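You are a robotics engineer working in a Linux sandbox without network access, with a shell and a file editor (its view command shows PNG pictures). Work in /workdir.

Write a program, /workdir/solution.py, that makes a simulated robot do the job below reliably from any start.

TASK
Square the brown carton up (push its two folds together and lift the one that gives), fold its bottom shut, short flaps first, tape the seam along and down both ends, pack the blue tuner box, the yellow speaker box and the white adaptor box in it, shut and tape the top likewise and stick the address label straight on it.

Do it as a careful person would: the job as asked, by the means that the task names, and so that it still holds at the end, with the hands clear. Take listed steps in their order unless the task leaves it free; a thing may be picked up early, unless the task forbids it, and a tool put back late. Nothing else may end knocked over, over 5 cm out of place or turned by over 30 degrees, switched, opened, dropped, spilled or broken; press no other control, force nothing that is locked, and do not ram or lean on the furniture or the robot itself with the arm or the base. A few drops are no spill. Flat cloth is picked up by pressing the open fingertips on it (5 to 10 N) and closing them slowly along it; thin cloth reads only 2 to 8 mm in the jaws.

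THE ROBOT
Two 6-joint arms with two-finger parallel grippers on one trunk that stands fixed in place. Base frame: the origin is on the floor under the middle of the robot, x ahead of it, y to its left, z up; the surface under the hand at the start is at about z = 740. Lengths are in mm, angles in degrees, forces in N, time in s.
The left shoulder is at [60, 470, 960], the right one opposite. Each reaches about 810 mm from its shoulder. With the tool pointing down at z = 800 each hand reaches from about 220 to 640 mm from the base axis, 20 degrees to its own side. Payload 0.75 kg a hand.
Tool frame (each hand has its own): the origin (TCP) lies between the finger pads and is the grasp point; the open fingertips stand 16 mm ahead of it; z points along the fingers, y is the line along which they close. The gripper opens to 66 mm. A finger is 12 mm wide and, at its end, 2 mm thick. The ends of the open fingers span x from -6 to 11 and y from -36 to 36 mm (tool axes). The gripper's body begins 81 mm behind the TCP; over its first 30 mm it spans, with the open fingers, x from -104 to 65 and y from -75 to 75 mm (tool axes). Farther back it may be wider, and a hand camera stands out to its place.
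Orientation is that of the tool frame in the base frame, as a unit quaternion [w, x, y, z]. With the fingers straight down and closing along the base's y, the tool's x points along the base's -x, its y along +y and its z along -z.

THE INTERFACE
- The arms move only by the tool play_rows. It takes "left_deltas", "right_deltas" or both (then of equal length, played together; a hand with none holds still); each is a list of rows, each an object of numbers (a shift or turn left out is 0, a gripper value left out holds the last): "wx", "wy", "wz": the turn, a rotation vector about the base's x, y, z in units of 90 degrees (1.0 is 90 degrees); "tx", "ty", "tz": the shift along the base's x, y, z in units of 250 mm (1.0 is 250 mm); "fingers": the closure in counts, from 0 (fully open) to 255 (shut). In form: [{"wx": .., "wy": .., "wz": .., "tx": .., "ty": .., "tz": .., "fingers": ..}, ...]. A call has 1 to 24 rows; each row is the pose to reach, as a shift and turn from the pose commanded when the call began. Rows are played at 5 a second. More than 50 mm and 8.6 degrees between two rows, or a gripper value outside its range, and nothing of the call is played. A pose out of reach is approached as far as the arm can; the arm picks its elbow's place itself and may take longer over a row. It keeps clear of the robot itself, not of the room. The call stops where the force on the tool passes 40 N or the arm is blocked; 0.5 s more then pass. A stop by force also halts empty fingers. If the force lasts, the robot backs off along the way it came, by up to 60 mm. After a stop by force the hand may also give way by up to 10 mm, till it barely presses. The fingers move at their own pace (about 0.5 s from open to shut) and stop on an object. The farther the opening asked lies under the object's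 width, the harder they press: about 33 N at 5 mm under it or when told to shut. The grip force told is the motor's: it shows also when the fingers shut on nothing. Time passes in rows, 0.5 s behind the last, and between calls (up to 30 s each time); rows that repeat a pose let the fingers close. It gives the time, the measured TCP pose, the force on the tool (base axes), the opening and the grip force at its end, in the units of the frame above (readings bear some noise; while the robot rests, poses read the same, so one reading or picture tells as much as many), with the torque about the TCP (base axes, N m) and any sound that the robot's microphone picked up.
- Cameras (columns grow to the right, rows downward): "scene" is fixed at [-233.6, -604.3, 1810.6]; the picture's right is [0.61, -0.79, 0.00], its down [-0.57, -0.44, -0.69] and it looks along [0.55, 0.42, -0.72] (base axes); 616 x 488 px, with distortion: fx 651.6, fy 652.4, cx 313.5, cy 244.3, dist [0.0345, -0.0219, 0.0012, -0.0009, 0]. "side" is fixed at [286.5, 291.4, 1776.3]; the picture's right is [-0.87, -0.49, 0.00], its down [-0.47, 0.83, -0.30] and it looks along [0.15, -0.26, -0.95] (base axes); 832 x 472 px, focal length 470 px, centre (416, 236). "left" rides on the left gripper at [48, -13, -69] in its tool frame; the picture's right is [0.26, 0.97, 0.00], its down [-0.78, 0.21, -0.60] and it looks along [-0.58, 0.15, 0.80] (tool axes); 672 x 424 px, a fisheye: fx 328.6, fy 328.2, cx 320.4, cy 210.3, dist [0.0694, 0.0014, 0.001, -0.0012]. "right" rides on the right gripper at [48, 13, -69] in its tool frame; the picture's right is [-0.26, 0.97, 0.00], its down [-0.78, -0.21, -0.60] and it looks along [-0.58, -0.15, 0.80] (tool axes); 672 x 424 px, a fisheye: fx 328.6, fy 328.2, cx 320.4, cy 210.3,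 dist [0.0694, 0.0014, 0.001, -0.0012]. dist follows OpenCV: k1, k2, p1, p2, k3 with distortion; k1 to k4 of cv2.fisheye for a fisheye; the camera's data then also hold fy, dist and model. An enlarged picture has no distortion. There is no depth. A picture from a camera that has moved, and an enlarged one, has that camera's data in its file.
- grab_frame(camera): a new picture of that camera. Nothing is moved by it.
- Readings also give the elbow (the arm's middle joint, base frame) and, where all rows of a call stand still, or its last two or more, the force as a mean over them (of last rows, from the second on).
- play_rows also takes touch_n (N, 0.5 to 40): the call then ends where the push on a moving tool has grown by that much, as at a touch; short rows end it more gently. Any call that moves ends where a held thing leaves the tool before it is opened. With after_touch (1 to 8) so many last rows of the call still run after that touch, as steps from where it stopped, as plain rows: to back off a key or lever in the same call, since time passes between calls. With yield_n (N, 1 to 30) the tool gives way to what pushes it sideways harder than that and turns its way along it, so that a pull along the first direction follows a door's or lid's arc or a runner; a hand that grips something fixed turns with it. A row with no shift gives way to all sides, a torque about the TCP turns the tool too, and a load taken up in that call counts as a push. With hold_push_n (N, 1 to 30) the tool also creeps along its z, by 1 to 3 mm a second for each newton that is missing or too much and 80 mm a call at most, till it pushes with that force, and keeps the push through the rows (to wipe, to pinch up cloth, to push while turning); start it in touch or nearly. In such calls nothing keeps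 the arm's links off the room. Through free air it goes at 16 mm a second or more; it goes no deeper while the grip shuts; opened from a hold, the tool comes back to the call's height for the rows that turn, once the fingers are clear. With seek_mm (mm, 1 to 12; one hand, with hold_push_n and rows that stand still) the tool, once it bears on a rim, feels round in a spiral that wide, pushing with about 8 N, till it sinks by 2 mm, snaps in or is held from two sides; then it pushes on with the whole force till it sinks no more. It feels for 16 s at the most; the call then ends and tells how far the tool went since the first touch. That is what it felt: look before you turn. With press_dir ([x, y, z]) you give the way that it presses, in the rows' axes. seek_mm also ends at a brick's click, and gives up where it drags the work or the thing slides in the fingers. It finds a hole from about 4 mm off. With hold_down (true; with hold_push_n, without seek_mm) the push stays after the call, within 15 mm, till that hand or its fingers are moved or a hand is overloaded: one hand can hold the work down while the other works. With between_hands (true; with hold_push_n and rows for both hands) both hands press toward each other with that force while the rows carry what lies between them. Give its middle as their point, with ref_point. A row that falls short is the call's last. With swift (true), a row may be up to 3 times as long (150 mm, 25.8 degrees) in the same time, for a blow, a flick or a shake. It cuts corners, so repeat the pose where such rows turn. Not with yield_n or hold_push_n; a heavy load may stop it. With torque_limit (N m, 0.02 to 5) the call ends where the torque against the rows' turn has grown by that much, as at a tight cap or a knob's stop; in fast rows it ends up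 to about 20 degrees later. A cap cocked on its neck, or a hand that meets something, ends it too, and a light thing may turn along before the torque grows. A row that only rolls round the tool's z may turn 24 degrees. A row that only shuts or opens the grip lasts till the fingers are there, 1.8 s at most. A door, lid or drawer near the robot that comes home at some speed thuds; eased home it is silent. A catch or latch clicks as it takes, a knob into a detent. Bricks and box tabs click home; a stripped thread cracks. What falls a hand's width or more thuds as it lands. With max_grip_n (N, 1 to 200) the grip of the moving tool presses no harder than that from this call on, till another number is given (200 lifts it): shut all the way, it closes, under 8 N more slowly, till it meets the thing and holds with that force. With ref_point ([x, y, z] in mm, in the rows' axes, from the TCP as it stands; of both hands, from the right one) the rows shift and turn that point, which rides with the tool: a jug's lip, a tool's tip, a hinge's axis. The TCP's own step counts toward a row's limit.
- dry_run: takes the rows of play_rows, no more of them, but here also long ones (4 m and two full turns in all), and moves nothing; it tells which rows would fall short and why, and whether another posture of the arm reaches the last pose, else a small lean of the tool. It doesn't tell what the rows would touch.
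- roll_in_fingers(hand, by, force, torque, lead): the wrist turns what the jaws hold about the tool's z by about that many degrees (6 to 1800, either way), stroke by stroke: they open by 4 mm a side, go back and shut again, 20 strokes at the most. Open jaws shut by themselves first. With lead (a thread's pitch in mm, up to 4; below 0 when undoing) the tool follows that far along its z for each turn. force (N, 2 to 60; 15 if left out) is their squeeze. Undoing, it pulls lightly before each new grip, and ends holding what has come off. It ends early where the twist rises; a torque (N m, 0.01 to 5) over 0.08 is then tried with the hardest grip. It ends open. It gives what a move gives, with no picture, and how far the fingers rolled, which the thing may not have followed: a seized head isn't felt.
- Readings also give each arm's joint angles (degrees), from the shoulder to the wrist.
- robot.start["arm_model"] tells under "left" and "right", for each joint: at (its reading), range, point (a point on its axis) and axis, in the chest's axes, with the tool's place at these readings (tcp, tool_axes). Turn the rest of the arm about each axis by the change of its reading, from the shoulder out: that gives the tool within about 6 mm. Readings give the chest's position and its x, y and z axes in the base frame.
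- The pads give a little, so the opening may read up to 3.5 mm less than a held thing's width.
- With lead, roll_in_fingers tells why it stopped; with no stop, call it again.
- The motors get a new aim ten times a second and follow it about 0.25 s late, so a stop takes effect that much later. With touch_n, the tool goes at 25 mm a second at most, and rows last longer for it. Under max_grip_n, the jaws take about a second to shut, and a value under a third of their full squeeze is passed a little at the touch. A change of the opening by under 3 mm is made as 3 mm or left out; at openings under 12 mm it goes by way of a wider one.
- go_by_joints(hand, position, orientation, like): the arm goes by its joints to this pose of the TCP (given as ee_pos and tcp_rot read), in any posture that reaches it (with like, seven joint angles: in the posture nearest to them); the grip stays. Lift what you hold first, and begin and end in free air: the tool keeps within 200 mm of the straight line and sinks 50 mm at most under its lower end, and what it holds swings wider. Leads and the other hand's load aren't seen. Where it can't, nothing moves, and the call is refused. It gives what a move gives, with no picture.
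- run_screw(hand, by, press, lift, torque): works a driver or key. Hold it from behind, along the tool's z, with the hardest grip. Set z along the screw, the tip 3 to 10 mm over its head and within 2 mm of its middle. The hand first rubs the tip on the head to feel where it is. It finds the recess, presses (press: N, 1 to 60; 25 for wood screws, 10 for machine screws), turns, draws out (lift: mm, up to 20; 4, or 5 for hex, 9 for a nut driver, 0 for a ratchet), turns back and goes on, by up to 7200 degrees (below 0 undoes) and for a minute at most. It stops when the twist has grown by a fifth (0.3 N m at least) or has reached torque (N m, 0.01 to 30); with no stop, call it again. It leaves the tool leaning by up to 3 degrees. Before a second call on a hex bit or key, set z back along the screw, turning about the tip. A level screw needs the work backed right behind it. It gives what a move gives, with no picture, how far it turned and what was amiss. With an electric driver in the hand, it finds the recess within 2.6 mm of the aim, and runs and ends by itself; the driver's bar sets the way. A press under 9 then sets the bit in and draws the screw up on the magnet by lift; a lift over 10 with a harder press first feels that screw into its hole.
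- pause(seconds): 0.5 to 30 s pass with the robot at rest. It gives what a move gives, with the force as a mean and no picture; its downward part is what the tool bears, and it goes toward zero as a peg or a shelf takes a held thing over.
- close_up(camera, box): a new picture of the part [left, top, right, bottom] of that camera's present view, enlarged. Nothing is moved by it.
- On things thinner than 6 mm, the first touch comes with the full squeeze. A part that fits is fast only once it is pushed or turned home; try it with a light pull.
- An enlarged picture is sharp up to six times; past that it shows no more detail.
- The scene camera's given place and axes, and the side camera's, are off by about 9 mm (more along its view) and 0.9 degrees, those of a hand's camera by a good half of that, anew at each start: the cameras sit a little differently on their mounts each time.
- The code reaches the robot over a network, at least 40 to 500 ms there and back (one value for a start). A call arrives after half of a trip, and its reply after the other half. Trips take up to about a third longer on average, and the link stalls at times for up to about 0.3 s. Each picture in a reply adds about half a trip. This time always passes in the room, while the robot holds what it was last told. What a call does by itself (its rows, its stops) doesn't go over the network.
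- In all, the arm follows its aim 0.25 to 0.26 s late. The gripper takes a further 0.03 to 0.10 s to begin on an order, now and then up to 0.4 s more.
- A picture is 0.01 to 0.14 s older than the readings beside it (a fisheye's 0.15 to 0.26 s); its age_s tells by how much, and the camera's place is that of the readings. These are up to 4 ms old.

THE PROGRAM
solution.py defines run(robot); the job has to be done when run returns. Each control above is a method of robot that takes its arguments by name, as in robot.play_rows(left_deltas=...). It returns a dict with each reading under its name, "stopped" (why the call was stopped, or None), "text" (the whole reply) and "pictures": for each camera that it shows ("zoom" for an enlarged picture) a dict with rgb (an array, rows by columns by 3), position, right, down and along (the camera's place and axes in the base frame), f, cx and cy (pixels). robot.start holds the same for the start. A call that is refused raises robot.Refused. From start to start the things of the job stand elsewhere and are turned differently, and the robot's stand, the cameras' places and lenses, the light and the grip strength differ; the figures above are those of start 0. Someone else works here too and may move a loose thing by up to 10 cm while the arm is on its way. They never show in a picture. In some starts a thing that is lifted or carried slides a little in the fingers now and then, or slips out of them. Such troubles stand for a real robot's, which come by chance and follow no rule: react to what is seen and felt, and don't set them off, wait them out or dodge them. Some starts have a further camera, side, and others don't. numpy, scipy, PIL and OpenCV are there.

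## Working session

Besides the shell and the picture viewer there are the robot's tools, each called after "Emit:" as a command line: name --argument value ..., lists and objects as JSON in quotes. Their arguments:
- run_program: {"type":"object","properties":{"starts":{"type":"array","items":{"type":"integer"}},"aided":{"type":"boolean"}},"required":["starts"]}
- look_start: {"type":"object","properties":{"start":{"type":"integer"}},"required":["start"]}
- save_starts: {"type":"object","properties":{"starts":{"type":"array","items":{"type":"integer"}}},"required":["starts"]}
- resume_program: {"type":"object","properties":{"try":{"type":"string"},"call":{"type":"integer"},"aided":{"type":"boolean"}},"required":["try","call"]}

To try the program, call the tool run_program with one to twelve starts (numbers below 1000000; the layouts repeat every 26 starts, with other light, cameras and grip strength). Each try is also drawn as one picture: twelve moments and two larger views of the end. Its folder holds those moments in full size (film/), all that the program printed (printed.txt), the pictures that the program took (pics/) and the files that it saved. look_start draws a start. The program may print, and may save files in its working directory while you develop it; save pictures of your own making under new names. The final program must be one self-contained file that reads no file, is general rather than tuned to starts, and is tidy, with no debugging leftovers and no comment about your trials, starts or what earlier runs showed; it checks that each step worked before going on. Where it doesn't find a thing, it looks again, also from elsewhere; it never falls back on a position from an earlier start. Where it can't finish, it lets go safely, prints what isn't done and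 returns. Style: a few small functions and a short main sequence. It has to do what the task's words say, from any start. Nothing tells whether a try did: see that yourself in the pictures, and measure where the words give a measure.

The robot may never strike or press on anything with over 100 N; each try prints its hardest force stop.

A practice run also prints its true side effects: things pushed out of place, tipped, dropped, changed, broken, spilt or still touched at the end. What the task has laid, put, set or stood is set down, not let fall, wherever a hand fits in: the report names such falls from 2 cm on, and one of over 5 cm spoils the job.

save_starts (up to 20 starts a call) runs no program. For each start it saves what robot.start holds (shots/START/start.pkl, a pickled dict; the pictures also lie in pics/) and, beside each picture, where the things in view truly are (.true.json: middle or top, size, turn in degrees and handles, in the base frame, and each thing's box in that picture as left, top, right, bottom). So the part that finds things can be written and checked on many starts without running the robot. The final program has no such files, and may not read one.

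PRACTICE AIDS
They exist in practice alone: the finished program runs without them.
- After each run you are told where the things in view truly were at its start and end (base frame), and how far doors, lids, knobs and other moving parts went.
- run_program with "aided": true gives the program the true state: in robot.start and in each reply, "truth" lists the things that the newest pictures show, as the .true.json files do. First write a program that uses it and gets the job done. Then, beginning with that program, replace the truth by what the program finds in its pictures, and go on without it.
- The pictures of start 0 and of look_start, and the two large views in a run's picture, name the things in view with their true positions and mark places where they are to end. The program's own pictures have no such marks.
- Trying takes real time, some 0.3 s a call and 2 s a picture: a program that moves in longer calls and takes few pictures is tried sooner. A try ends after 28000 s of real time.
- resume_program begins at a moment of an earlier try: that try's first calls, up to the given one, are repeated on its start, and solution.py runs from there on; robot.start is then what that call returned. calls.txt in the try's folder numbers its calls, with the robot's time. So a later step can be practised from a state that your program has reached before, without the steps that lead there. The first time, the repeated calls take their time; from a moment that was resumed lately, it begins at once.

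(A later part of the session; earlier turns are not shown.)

```bash
cd /workdir && ls && ls dev p && wc -l dev/*.py | tail -80
```

```text
dev
p
pics
runs
shots
solution.py
start0
dev:
arm.py
bot.py
cal1.py
cal2.py
cal3.py
cal4.py
cal5.py
cal6.py
col1.py
core.py
dbg.py
design.py
e1.py
e10.py
e11.py
e12.py
e13.py
e14.py
e15.py
e16.py
e17.py
e18.py
e19.py
e2.py
e20.py
e21.py
e22.py
e23.py
e24.py
e25.py
e26.py
e27.py
e28.py
e29.py
e3.py
e30.py
e31.py
e32.py
e33.py
e34.py
e35.py
e4.py
e5.py
e6.py
e7.py
e8.py
e9.py
f1.py
f2.py
fake.py
fing1.py
fing2.py
fit1.py
fit2.py
fit3.py
fit4.py
fit5.py
fit6.py
fit7.py
fit8.py
kin.py
lay1.py
layouts.pkl
mk.sh
mont.py
n1.py
plot.py
pnp.py
pnp0.pkl
pnp1.pkl
pnp7.pkl
rec.py
see.py
sh.sh
show.sh
steps.py
t1.py
v1.py

p:
    79 dev/arm.py
   138 dev/bot.py
    33 dev/cal1.py
    26 dev/cal2.py
    28 dev/cal3.py
    21 dev/cal4.py
    36 dev/cal5.py
    39 dev/cal6.py
    27 dev/col1.py
    75 dev/core.py
   141 dev/dbg.py
    45 dev/design.py
    32 dev/e1.py
    16 dev/e10.py
    25 dev/e11.py
    18 dev/e12.py
    32 dev/e13.py
    18 dev/e14.py
    37 dev/e15.py
    37 dev/e16.py
    33 dev/e17.py
    18 dev/e18.py
    21 dev/e19.py
    22 dev/e2.py
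    23 dev/e20.py
    23 dev/e21.py
     8 dev/e22.py
    45 dev/e23.py
     9 dev/e24.py
    12 dev/e25.py
    74 dev/e26.py
    16 dev/e27.py
    20 dev/e28.py
    23 dev/e29.py
    20 dev/e3.py
    40 dev/e30.py
    21 dev/e31.py
    13 dev/e32.py
    24 dev/e33.py
    29 dev/e34.py
    21 dev/e35.py
    25 dev/e4.py
    21 dev/e5.py
    13 dev/e6.py
    24 dev/e7.py
    17 dev/e8.py
    17 dev/e9.py
    29 dev/f1.py
    54 dev/f2.py
    45 dev/fake.py
    13 dev/fing1.py
    40 dev/fing2.py
    21 dev/fit1.py
    37 dev/fit2.py
    25 dev/fit3.py
    32 dev/fit4.py
    11 dev/fit5.py
    29 dev/fit6.py
    21 dev/fit7.py
    24 dev/fit8.py
    17 dev/kin.py
    21 dev/lay1.py
    21 dev/mont.py
    20 dev/n1.py
    11 dev/plot.py
    45 dev/pnp.py
    17 dev/rec.py
   145 dev/see.py
    48 dev/steps.py
    13 dev/t1.py
    12 dev/v1.py
  2286 total
```

```bash
cd /workdir/dev && cat core.py arm.py bot.py
```

```text
import numpy as np
import cv2
from scipy.spatial.transform import Rotation as Rot

np.set_printoptions(precision=1, suppress=True, linewidth=200)
X, Y, Z = np.eye(3)

def unit(v):
    v = np.asarray(v, float)
    return v / np.linalg.norm(v)

def turn(axis, deg):
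    return Rot.from_rotvec(unit(axis) * np.radians(deg)).as_matrix()

def pose(p, R=np.eye(3)):
    T = np.eye(4); T[:3, :3] = R; T[:3, 3] = p
    return T

def aim(z, y=None, x=None):
    z = unit(z)
    if y is None:
        y = np.cross(z, x)
    y = unit(np.asarray(y, float) - z * np.dot(y, z))
    return np.column_stack([np.cross(y, z), y, z])

def rotvec(R):
    return np.degrees(Rot.from_matrix(R).as_rotvec())

def blend(A, B, s):
    w = Rot.from_matrix(B[:3, :3] @ A[:3, :3].T).as_rotvec()
    return pose(A[:3, 3] + s * (B[:3, 3] - A[:3, 3]), Rot.from_rotvec(w * s).as_matrix() @ A[:3, :3])

def gap(A, B):
    return np.linalg.norm(A[:3, 3] - B[:3, 3]), np.linalg.norm(rotvec(B[:3, :3] @ A[:3, :3].T))

def quat(R):
    x, y, z, w = Rot.from_matrix(R).as_quat()
    return [float(w), float(x), float(y), float(z)]

CAM = {'left': (np.array([48., -13, -69]), unit([-0.58, 0.15, 0.80])), 'right': (np.array([48., 13, -69]), unit([-0.58, -0.15, 0.80]))}

def project(pic, P):
    """Base-frame points -> pixels."""
    P = np.atleast_2d(P) - pic['position']
    c = P @ np.column_stack([pic['right'], pic['down'], pic['along']])
    d = pic.get('dist')
    if pic.get('model') == 'fisheye':
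        r = np.hypot(c[:, 0], c[:, 1]); t = np.arctan2(r, c[:, 2]); t2 = np.minimum(t, 1.5) ** 2
        uv = c[:, :2] * (t * (1 + t2 * (d[0] + t2 * (d[1] + t2 * (d[2] + t2 * d[3])))) / np.maximum(r, 1e-9))[:, None]
    else:
        uv = c[:, :2] / np.maximum(c[:, 2:], 1e-3)
        if d is not None:
            x, y = uv.T; r2 = np.minimum(x * x + y * y, 1.0); k = 1 + r2 * (d[0] + r2 * (d[1] + r2 * d[4]))
            uv = np.column_stack([x * k + 2 * d[2] * x * y + d[3] * (r2 + 2 * x * x), y * k + d[2] * (r2 + 2 * y * y) + 2 * d[3] * x * y])
    return uv * [pic['f'], pic.get('fy', pic['f'])] + [pic['cx'], pic['cy']]

def around(pic, p, mm):
    u, v = project(pic, p)[0]; r = mm * pic['f'] / np.linalg.norm(np.array(p) - pic['position'])
    h, w = pic['rgb'].shape[:2]
    return [max(0, u - r), max(0, v - r), min(w, u + r), min(h, v + r)]

def sample(img, uv):
    uv = np.asarray(uv, np.float32); flat = uv.reshape(-1, 2); n = len(flat)
    flat = np.pad(flat, ((0, -n % 1000), (0, 0))).reshape(-1, 1000, 2)
    out = cv2.remap(img, flat[..., 0], flat[..., 1], cv2.INTER_LINEAR)
    return out.reshape(-1, *img.shape[2:])[:n].reshape(*uv.shape[:-1], *img.shape[2:])

def put(T, P):
    return np.asarray(P, float) @ T[:3, :3].T + T[:3, 3]

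def flat_view(pic, T, us, vs):
    """The picture as it lies on the x-y plane of frame T."""
    U, V = np.meshgrid(us, vs, indexing='ij')
    P = put(T, np.stack([U, V, 0 * U], -1).reshape(-1, 3))
    return sample(pic['rgb'], project(pic, P)).reshape(*U.shape, 3)
from core import *

SIDE = {'left': 1, 'right': -1}
LIMITS = np.array([[-175, 175], [-104, 70], [2, 178], [-175, 175], [-105, 126], [-175, 175]], float)
FLANGE = np.array([[0., 0, 1], [0, 1, 0], [-1, 0, 0]])

def rx(a): c, s = np.cos(np.radians(a)), np.sin(np.radians(a)); return np.array([[1, 0, 0], [0, c, -s], [0, s, c]])
def ry(a): c, s = np.cos(np.radians(a)), np.sin(np.radians(a)); return np.array([[c, 0, s], [0, 1, 0], [-s, 0, c]])
def rz(a): c, s = np.cos(np.radians(a)), np.sin(np.radians(a)); return np.array([[c, -s, 0], [s, c, 0], [0, 0, 1]])

def links(h, q):
    """Shoulder, elbow, wrist, forearm axes and tool pose at these six joint angles."""
    m = -SIDE[h]
    shoulder = np.array([60., 470 * SIDE[h], 960])
    R = rz(m * q[0]) @ ry(q[1]); elbow = shoulder + R @ [59.6, 0, 300]
    F = R @ ry(q[2] - 90); wrist = elbow + F @ [300., 0, 0]
    R = F @ rx(m * q[3]) @ ry(q[4]) @ rx(m * q[5])
    return shoulder, elbow, wrist, F, pose(wrist + R @ [199.8, 0, 0], R @ FLANGE)

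def fk(h, q):
    return links(h, q)[-1]

def ik(h, T, near):
    """The joint angles for a tool pose that lie nearest to `near`; None if it is out of reach."""
    m = -SIDE[h]
    w = T[:3, 3] - 199.8 * T[:3, 2] - [60., 470 * SIDE[h], 960]
    a, r, d = np.hypot(59.6, 300), np.hypot(w[0], w[1]), np.linalg.norm(w)
    if d > a + 299.9 or d < 20: return None
    lean = np.degrees(np.arctan2(59.6, 300))
    q0 = np.degrees(np.arctan2(w[1], w[0]))
    q1 = np.degrees(np.arctan2(r, w[2]) - np.arccos((a * a + d * d - 300 ** 2) / (2 * a * d))) - lean
    q2 = np.degrees(np.arccos((d * d - a * a - 300 ** 2) / (600 * a))) + lean
    W = (rz(q0) @ ry(q1 + q2 - 90)).T @ T[:3, :3] @ FLANGE.T
    best = None
    for s in (1, -1):
        q = np.array([m * q0, q1, q2, m * np.degrees(np.arctan2(s * W[1, 0], -s * W[2, 0])),
                      s * np.degrees(np.arccos(np.clip(W[0, 0], -1, 1))), m * np.degrees(np.arctan2(s * W[0, 1], s * W[0, 2]))])
        q[[3, 5]] += 360 * np.round((np.asarray(near)[[3, 5]] - q[[3, 5]]) / 360)
        if best is None or np.abs(q - near).sum() < np.abs(best - near).sum(): best = q
    return best

def six(r, h):
    return np.delete(np.array(r[h + '_joint angles'], float), 2)

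def jacobian(h, q):
    """Tool shift (mm) and turn (degrees) per degree of each joint."""
    T = fk(h, q); cols = []
    for d in np.eye(6) * 0.01:
        U = fk(h, q + d)
        cols.append(np.r_[U[:3, 3] - T[:3, 3], rotvec(U[:3, :3] @ T[:3, :3].T)] / 0.01)
    return np.array(cols).T

def torques(r, h):
    J = jacobian(h, six(r, h))
    return J[:3].T @ r[h + '_force'] * (0.18 / np.pi) + J[3:].T @ r[h + '_ft_torque']

def inside(q):
    return q is not None and (q > LIMITS[:, 0]).all() and (q < LIMITS[:, 1]).all()

def follow(h, q, poses, step=12):
    """Joint angles along straight lines through these poses; None if a limit is met."""
    out = []
    for T in poses:
        A = fk(h, q); d, a = gap(A, T); n = int(max(d / 40, a / step)) + 1
        for i in range(n):
            q = ik(h, blend(A, T, (i + 1) / n), q)
            if not inside(q): return None
            out.append(q)
    return out

def posture(h, poses, near):
    """The posture at the first pose from which all the others can be followed, nearest to `near`."""
    best = None
    for seed in ([0, 0, 0, 0, 60, 0], [0, 0, 0, 0, -60, 0], [0, 0, 0, 90, 60, 0], [0, 0, 0, -90, 60, 0], [0, 0, 0, 90, -60, 0], [0, 0, 0, -90, -60, 0]):
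        q = ik(h, poses[0], np.array(seed, float))
        if q is None: return None
        q[[3, 5]] = (q[[3, 5]] + 180) % 360 - 180
        if inside(q) and follow(h, q, poses[1:]) is not None and (best is None or np.abs(q - near).sum() < np.abs(best - near).sum()): best = q
    return best
from see import *

STICK = np.array([0.12, 0.85, 0.35, 0.12, 0.13, 0.13])
STIFF = np.array([135, 320, 330, 140, 300, 20])

def sag(h, q):
    """How far the arm's own weight turns each joint off its command."""
    shoulder, elbow, wrist, F, T = links(h, q)
    out = rz(-SIDE[h] * q[0])[:, 0]; hand = T[:3, 3] - wrist
    bend = F @ rx(-SIDE[h] * q[3])[:, 1]
    down = np.cross(hand, -Z)
    return np.array([0, (2.0 * (elbow - shoulder) + 1.0 * (wrist - shoulder) + 1.0 * (T[:3, 3] - shoulder)) @ out,
                     (1.6 * (wrist - elbow) + 0.4 * (T[:3, 3] - elbow)) @ out,
                     -SIDE[h] * 2.3 * down @ F[:, 0], 0.85 * down @ bend, 0]) / 1000

def moment(h, q, load=0.0):
    """What the shoulder bears, in N m."""
    shoulder, elbow, wrist, F, T = links(h, q)
    P = np.array([shoulder + 0.75 * (elbow - shoulder), elbow + F[:, 0] * 187, put(T, [0, 0, -75]), T[:3, 3]])
    return 9.81e-3 * np.array([0.79, 0.73, 0.955, load]) @ ((P - shoulder) @ rz(-SIDE[h] * q[0])[:, 0])

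class Bot:
    def __init__(self, robot):
        self.robot, self.last = robot, robot.start
        self.q = {h: six(self.last, h) for h in SIDE}
        self.bias = {h: np.zeros(16) for h in SIDE}
        self.mount = {h: np.linalg.inv(fk(h, self.q[h])) @ cam_pose(robot.start['pictures'][h]) for h in SIDE if h in robot.start['pictures']}
        self.drag, self.load = {h: np.zeros(6) for h in SIDE}, {h: 0.0 for h in SIDE}
        self.push, self.tip = {h: np.zeros(3) for h in SIDE}, {h: 17 * Z for h in SIDE}
        self.cmd = {h: self.command(h, self.q[h], self.drag[h], self.push[h]) for h in SIDE}; self.rec = []
        self.log = open('log.txt', 'w'); self.calls = 0; self.truth = {t['name']: t for t in robot.start.get('truth', [])}

    def say(self, *a):
        print(*a, file=self.log, flush=True)

    def command(self, h, q, drag, push):
        stick = STICK * [1, max(moment(h, q, self.load[h]) / 7, 0.6), 1, 1, 1, 1]
        J = jacobian(h, q); lever = fk(h, q)[:3, :3] @ self.tip[h]
        torque = (np.degrees(J[:3].T @ push) + J[3:].T @ np.cross(lever, push)) / 1000
        return fk(h, q - self.error(h, q) - sag(h, q) + stick * drag + np.degrees(torque / STIFF))

    def error(self, h, q, bias=None):
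        """True joint angles less the read ones."""
        x = self.bias[h] if bias is None else bias
        return x[:6] + np.r_[0, x[12:16] * sag(h, q)[1:5], 0]

    def joints(self, h):
        q = six(self.last, h)
        return q + self.error(h, q)

    def look(self, h):
        """A picture from this hand, with the camera's true place and a mask of what the robot doesn't hide."""
        view = placed(self.shot(h), self.at(h) @ self.mount[h] @ nudge(self.bias[h][6:12]))
        other = 'left' if h == 'right' else 'right'; rough = not self.bias[h].any()
        hidden = paint(view, np.concatenate([fingers(self.at(h), self.last[h + '_finger_gap'], 6 if rough else 2),
                                             arm_blocks(other, self.joints(other), self.last[other + '_finger_gap'], 25 if rough else 5)]))
        hidden[[0, 1, -2, -1]] = hidden[:, [0, 1, -2, -1]] = 1
        smooth = cv2.GaussianBlur(view['rgb'].astype(np.float32), (0, 0), 0.7)
        return dict(view, smooth=smooth, chroma=chroma(smooth), clear=(1 - hidden).astype(np.float32), hand=h, read=six(self.last, h))

    def at(self, h):
        return fk(h, self.joints(h))

    def want(self, h):
        return fk(h, self.q[h])

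    def report(self, hands):
        r = self.last
        for h in hands:
            A, W = self.at(h), self.want(h); self.rec.append((h, six(r, h), ik(h, self.cmd[h], six(r, h)), torques(r, h))); pickle.dump(self.rec, open('rec.pkl', 'wb'))
            self.say('  #%d t=%.0f' % (self.calls, r['time']), h[0], A[:3, 3].round(), 'err', A[:3, 3] - W[:3, 3], rotvec(A[:3, :3] @ W[:3, :3].T), 'F', np.round(r[h + '_force']), 'gap', r[h + '_finger_gap'], 'q', self.joints(h).round(), (r['stopped'] or '')[:90], 't6 %.2f' % torques(r, h)[5], [l[:200] for l in r['text'].split('\n') if l and not l.startswith(('left_', 'right_', 'time', 'chest', 'played', 'stops so', 'left joints', 'right joints'))] or '')

    def play(self, paths, fingers={}, free=False, push={}, **kw):
        """paths: hand -> joint angles, row by row."""
        n = len(next(iter(paths.values())))
        ramp = {h: np.linspace(self.push[h], self.push[h] if push.get(h) is None else push[h], n + 1)[1:] for h in paths}
        for i in range(0, n, 24):
            args, plan = {}, {}
            for h, path in paths.items():
                q, drag, C, rows, plan[h] = self.q[h], self.drag[h], self.cmd[h], [], []
                prev = C
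                for nxt, self.push[h] in zip(path[i:i + 24], ramp[h][i:]):
                    drag = np.clip(drag + (nxt - q) / 0.15, -1, 1); q = nxt
                    T = self.command(h, q, drag, self.push[h])
                    d, a = gap(prev, T)
                    prev = T = blend(prev, T, min(1, 49.5 / max(d, 1), 8.5 / max(a, 1)))
                    row = dict(zip(('tx', 'ty', 'tz', 'wx', 'wy', 'wz'), map(float, np.r_[(T[:3, 3] - C[:3, 3]) / 250, rotvec(T[:3, :3] @ C[:3, :3].T) / 90])))
                    if fingers.get(h) is not None: row['fingers'] = int(fingers[h])
                    rows.append(row); plan[h].append((q, drag, T))
                args[h + '_deltas'] = rows
            self.last = self.robot.play_rows(**args, **kw); self.calls += 1
            for h in paths:
                self.q[h], self.drag[h], self.cmd[h] = plan[h][-1]
            self.report(paths)
            if self.last['stopped']:
                for h in paths:
                    self.q[h] = self.joints(h); self.cmd[h] = fk(h, six(self.last, h)); self.push[h] = np.zeros(3)
                return False
        if free:
            for h in paths:
                A, W, C = fk(h, six(self.last, h)), fk(h, self.q[h] - self.error(h, self.q[h])), self.cmd[h]
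                self.cmd[h] = pose(C[:3, 3] + free * (A[:3, 3] - W[:3, 3]), turn(rotvec(A[:3, :3] @ W[:3, :3].T) + 1e-9, free * gap(A, W)[1]) @ C[:3, :3])
        return True

    def move(self, left=None, right=None, mm=36, deg=6.5, lf=None, rf=None, lp=None, rp=None, **kw):
        """Each goal is a pose (straight line) or six joint angles (line in joint space), or a list of such."""
        goals = {h: (g if isinstance(g, list) else [g]) for h, g in (('left', left), ('right', right)) if g is not None}
        paths = {h: [self.q[h]] for h in goals}
        for k in range(max(map(len, goals.values()))):
            nxt = {h: g[min(k, len(g) - 1)] for h, g in goals.items()}
            def leg(h, n):
                q, g = paths[h][-1], nxt[h]
                if g.ndim == 1: return [q + (g - q) * (i + 1) / n for i in range(n)]
                A, out = fk(h, q), []
                for i in range(n):
                    q = ik(h, blend(A, g, (i + 1) / n), q)
                    if q is None or (q < LIMITS[:, 0]).any() or (q > LIMITS[:, 1]).any(): raise ValueError('%s out of reach %s %s' % (h, g[:3, 3], q))
                    out.append(q)
                return out
            n = 1
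            for h in goals:
                Ts = [fk(h, q) for q in [paths[h][-1]] + leg(h, 8)]
                n = max(n, *(int(np.ceil(8 * max(d / mm, a / deg))) for d, a in map(gap, Ts, Ts[1:])))
            for h in goals: paths[h] += leg(h, n)
        return self.play({h: p[1:] for h, p in paths.items()}, {'left': lf, 'right': rf}, push={'left': lp, 'right': rp}, **kw)

    def swing(self, h, q):
        """By the robot's own joint move: the only way through the straight wrist."""
        drag = np.clip((q - self.q[h]) / 0.15, -1, 1); T = self.command(h, q, drag, np.zeros(3))
        self.last = self.robot.go_by_joints(hand=h, position=T[:3, 3].tolist(), orientation=quat(T[:3, :3]), like=np.insert(q - self.error(h, q), 2, 0).tolist())
        self.q[h], self.drag[h], self.cmd[h], self.push[h] = q, drag, T, np.zeros(3); self.calls += 1
        self.report([h])

    def shot(self, cam, box=None):
        r = self.robot.grab_frame(camera=cam) if box is None else self.robot.close_up(camera=cam, box=[int(b) for b in box])
        self.calls += 1
        self.truth = {t['name']: t for t in r.get('truth', [])}
        return next(iter(r['pictures'].values()))
```

```bash
cd /workdir/dev && cat see.py steps.py
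```

```text
from arm import *
from scipy.optimize import least_squares

TABLE = 740.0
CUBE = np.array([[x, y, z] for x in (-1, 1) for y in (-1, 1) for z in (-1, 1)], float)
EDGES = [(i, i | b) for i in range(8) for b in (1, 2, 4) if not i & b]
FLAP = 86.5

def block(centre, size, R=np.eye(3)):
    return (CUBE * np.asarray(size) / 2) @ R.T + centre

def carton(wall=90.0, bottom=(0, 0, 0, 0), top=(0, 0, 0, 0)):
    """Corners of the twelve panels. x runs from bottom to top, y along the seam, z from front to back wall.
    Flap angles are given front, left, back, right."""
    lean = 170 * np.array([0, -np.cos(np.radians(wall)), np.sin(np.radians(wall))])
    ring = [np.array([0, -120., -85]), np.array([0, 120., -85])]
    ring += [ring[1] + lean, ring[0] + lean]
    out = []
    for i in range(4):
        a, b = ring[i], ring[(i + 1) % 4]
        along = unit(b - a); inward = np.cross(X, along)
        mid, width, half = (a + b) / 2 - 2 * inward, np.linalg.norm(b - a), (50.7, 46.7)[i % 2]
        out.append(block(mid, [2 * half, width, 4], np.column_stack([X, along, inward])))
        for end, angle in ((-1, bottom[i]), (1, top[i])):
            d = end * X * np.cos(np.radians(angle)) + inward * np.sin(np.radians(angle))
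            out.append(block(mid + end * half * X + d * FLAP / 2, [FLAP, width - 6, 4], np.column_stack([d, along, np.cross(d, along)])))
    return np.array(out)

def cam_pose(pic):
    u, _, v = np.linalg.svd(np.column_stack([pic['right'], pic['down'], pic['along']]))
    return pose(pic['position'], u @ v)

def placed(pic, T):
    return dict(pic, position=T[:3, 3], right=T[:3, 0], down=T[:3, 1], along=T[:3, 2])

def nudge(x):
    return pose(x[:3], Rot.from_rotvec(np.radians(x[3:6])).as_matrix())

def chroma(rgb):
    l = np.log(rgb.astype(np.float32) + 8)
    return np.stack([l[..., 0] - l[..., 1], l[..., 1] - l[..., 2]], -1)

def paint(pic, solids, scale=1):
    """Mask of these blocks in the picture."""
    mask = np.zeros(np.multiply(pic['rgb'].shape[:2], scale), np.uint8)
    s = np.linspace(0, 1, 7)[:-1, None]
    for c in solids:
        for face in ((0, 1, 3, 2), (4, 5, 7, 6), (0, 1, 5, 4), (2, 3, 7, 6), (0, 2, 6, 4), (1, 3, 7, 5)):
            P = np.vstack([c[a] + (c[b] - c[a]) * s for a, b in zip(face, face[1:] + face[:1])])
            cv2.fillPoly(mask, [np.round(np.clip((project(pic, P) + 0.5) * scale - 0.5, -3e4, 3e4) * 8).astype(np.int32)], 1, shift=3)
    return mask

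def outline(pic, solids, step=8):
    """Points on the blocks' common outline: weights over their corners, pixels and outward normals."""
    corners = solids.reshape(-1, 3); rows = []
    for k in range(len(solids)):
        for i, j in EDGES:
            i, j = 8 * k + i, 8 * k + j; n = int(np.linalg.norm(corners[i] - corners[j]) / step)
            rows += [(i, j, (m + 0.5) / n) for m in range(n)]
    i, j, s = map(np.array, zip(*rows))
    W = np.zeros((len(s), len(corners))); W[np.arange(len(s)), i] = 1 - s; W[np.arange(len(s)), j] = s
    P = W @ corners; p = project(pic, P)
    t = project(pic, P + 0.01 * (corners[j] - corners[i])) - p
    n = np.c_[-t[:, 1], t[:, 0]] / (np.linalg.norm(t, axis=1)[:, None] + 1e-9)
    mask = paint(pic, solids, 3).astype(np.float32)
    inside = lambda d: sample(mask, (p + d * n + 0.5) * 3 - 0.5)
    n *= np.where(inside(2) > inside(-2), -1, 1)[:, None]
    keep = (inside(0.7) < 0.3) & (inside(3) < 0.1) & (inside(-1.5) > 0.9)
    return W[keep], p[keep], n[keep]

def fingers(T, gap=66.0, margin=0.0):
    """The two fingers as blocks."""
    out = []
    for s in (1, -1):
        y = gap / 2
        c = [[x, s * b, z] for xs, z, ys in (((-30, 27), -50, (y + 4, y + 25)), ((-6, 8), 17, (y, y + 3))) for x in xs for b in ys]
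        c = np.array(c, float); c += margin * np.sign(c - np.repeat([c[:4].mean(0), c[4:].mean(0)], 4, 0)) + margin * np.outer([0] * 4 + [1] * 4, Z)
        out.append(put(T, c))
    return np.array(out)


def hand_blocks(T, gap=66.0, margin=0.0):
    parts = [((0, 0, -85), (44, 152, 30)), ((0, 0, -120), (50, 44, 40)), ((-82, 0, -118), (56, 44, 54)), ((-40, 0, -125), (40, 30, 24)),
             ((44, 0, -76), (42, 46, 20)), ((0, 0, -185), (62, 76, 90))]
    return np.concatenate([fingers(T, gap, margin), [put(T, block(c, np.add(s, 2 * margin))) for c, s in parts]])

def arm_blocks(h, q, gap=66.0, margin=0.0):
    shoulder, elbow, wrist, F, T = links(h, q)
    upper = rz(-SIDE[h] * q[0]) @ ry(q[1])
    return np.concatenate([hand_blocks(T, gap, margin), [block((elbow + wrist) / 2, np.add([340, 80, 80], 2 * margin), F),
                           block(shoulder + upper @ [25, 0, 150], np.add([100, 90, 360], 2 * margin), upper)]])

def likeness(view, colour, spread=(0.12, 0.2)):
    return np.exp(-(((view['chroma'] - colour) / spread) ** 2).sum(-1)).astype(np.float32)

def main_colour(view, mask, colour, spread=(0.12, 0.2)):
    """The commonest colour near the expected one within the mask."""
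    c = view['chroma'][(mask > 0) & (view['clear'] > 0)]
    for k in (1.3, 0.8, 0.5):
        near = c[(np.abs(c - colour) < k * np.array(spread)).all(1)]
        if len(near) < 30: break
        colour = np.median(near, 0)
    return colour

def edge_hits(view, solids, like, reach, step=8):
    """Where the blocks' outline really lies: corner weights, pixels and normals of the edges found within reach."""
    W, p, n = outline(view, solids, step)
    s = np.arange(-reach - 3, reach + 3.01, 0.5); uv = p[:, None] + n[:, None] * s[:, None]
    a, clear, rgb = sample(like, uv), sample(view['clear'], uv), sample(view['smooth'], uv)
    r = np.linalg.norm(rgb[:, 8:-4] - rgb[:, 4:-8], axis=-1) * np.clip(a[:, :-12] - a[:, 12:], 0, 1) * clear[:, :-12] * clear[:, 12:]
    k = r.argmax(1); good = (r.max(1) > 6) & (k > 0) & (k < r.shape[1] - 1)
    i, k = np.nonzero(good)[0], k[good]
    fine = (r[i, k - 1] - r[i, k + 1]) / (2 * (r[i, k - 1] - 2 * r[i, k] + r[i, k + 1]) - 1e-9)
    return W[i], p[i] + n[i] * (s[6:-6][k] + 0.5 * fine)[:, None], n[i], int((sample(view['clear'], p) > 0.99).sum())

def misses(view, solids, hits):
    W, target, normal, _ = hits
    return ((project(view, W @ solids.reshape(-1, 3)) - target) * normal).sum(1)

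def fit(views, likes, model, sigma, reaches, step=8, start=None):
    """Adjusts x, from zero and within about sigma, till the outlines of model(x) = [(view, blocks), ...] lie on the edges seen.
    Gives x and, for each view, the share of the outline that was found."""
    x = np.zeros(len(sigma)) if start is None else start
    for reach in reaches:
        hits = [edge_hits(v, s, like, reach, step) for (v, s), like in zip(model(x), likes)]
        scale = max(0.7, reach / 5)
        def cost(x):
            r = np.concatenate([misses(v, s, h) for (v, s), h in zip(model(x), hits)]) / scale
            return np.r_[np.sign(r) * np.sqrt(np.log1p(r * r)) * 0.5, x / sigma]
        x = least_squares(cost, x, x_scale=sigma, max_nfev=12).x
    return x, [(np.abs(misses(v, s, h)) < 1.5).sum() / max(h[3], 20) for (v, s), h in zip(model(x), hits)]

def search(view, like, frame, size, span, turns, cell=3.0):
    """The best place for a rectangle of this colour on the frame's x-y plane, and the share of it that matches."""
    half = np.hypot(*size) / 2 + span; us = np.arange(-half, half, cell)
    U, V = np.meshgrid(us, us, indexing='ij'); best = (-np.inf, None)
    for a in turns:
        F = frame @ pose([0, 0, 0], rz(a))
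        uv = project(view, put(F, np.stack([U, V, 0 * U], -1).reshape(-1, 3)))
        score = ((sample(like, uv) - 0.4) * sample(view['clear'], uv)).reshape(U.shape)
        r = cv2.boxFilter(score, -1, (round(size[1] / cell) | 1, round(size[0] / cell) | 1), borderType=cv2.BORDER_CONSTANT)
        r[np.hypot(U, V) > span] = -1
        i, j = np.unravel_index(r.argmax(), r.shape)
        if r[i, j] > best[0]: best = (r[i, j], F @ pose([us[i], us[j], 0]))
    return best[1], best[0] / 0.6
from bot import *

BROWN = np.array([0.22, 0.38])
PARK = np.array([0, -20, 105, 0, 80, 0.])
SURVEY = np.array([[19, -32, 123, 27, 80, -6], [94, -26, 145, -70, 57, -26], [74, -7, 128, -27, 32, 87],
                   [45, 7, 95, 16, 66, 8], [1, 42, 77, 73, 98, 67], [-1, 3, 143, 85, 66, -20]], float)
BIAS = np.r_[1.5, 1.5, 1.5, 3, 3, 3, 4, 4, 4, 0.4, 0.4, 0.4, 0.7, 0.7, 0.7, 0.7]
FLAT_TOP = pose([0, -85, -77])

def level(p, yaw=0.0):
    return pose(p, rz(yaw))

def yaw_of(T):
    return np.degrees(np.arctan2(T[1, 0], T[0, 0]))

def solve_bias(b, views):
    """Both arms' joint offsets and camera mounts, and the flat carton's place, from several views of it."""
    flat = carton(2.0); likes, cams = [], []
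    area = level([430, -20, TABLE + 12])
    for v in views:
        colour = main_colour(v, paint(v, [put(area, block([0, 0, 0], [240, 380, 1]))]), BROWN)
        likes.append(likeness(v, colour))
    spots = [search(v, like, area, (272, 410), 200, np.arange(-24, 25, 3), 5.0)[0] for v, like in zip(views, likes)]
    area = level(np.median([s[:3, 3] for s in spots], 0), np.median([yaw_of(s) for s in spots]))
    C = area @ np.linalg.inv(FLAT_TOP); hits = []
    for v, like in zip(views, likes):
        T = area @ np.linalg.inv(search(v, like, area, (272, 410), 70, np.arange(-8, 9, 2))[0]) @ cam_pose(v)
        x, _ = fit([v], [like], lambda x: [(placed(v, T @ nudge(x)), put(C, flat))], np.array([30, 30, 30, 4, 4, 4.]), (18, 12, 7, 4))
        hits.append(edge_hits(placed(v, T @ nudge(x)), put(C, flat), like, 3))
    def model(x):
        bias = {'left': x[:16], 'right': x[16:32]}; solids = put(C @ level([x[32], x[33], 0], x[34]), flat)
        return [(placed(v, fk(v['hand'], v['read'] + b.error(v['hand'], v['read'], bias[v['hand']])) @ b.mount[v['hand']] @ nudge(bias[v['hand']][6:12])), solids) for v in views]
    sigma = np.r_[BIAS, BIAS, 30, 30, 5]
    x = least_squares(lambda x: np.concatenate([misses(v, s, h) / 3 for (v, s), h in zip(model(x), hits)] + [x / sigma]), np.zeros(35), x_scale=sigma, loss='soft_l1', max_nfev=12).x
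    x, found = fit(views, likes, model, sigma, (6, 3), start=x)
    return {'left': x[:16], 'right': x[16:32]}, C @ level([x[32], x[33], 0], x[34]), found

def calibrate(b):
    views = []
    for q in SURVEY:
        b.move(left=q, right=q, free=0.7)
        b.move(left=q, right=q)
        views += [b.look(h) for h in SIDE]
    bias, C, found = solve_bias(b, views)
    b.say('found', np.round(found, 2), 'C', C[:3, 3], yaw_of(C), '\n', bias)
    for h in SIDE:
        b.bias[h] = bias[h]; b.q[h] = b.q[h] + b.error(h, b.q[h])
    return C, views
```

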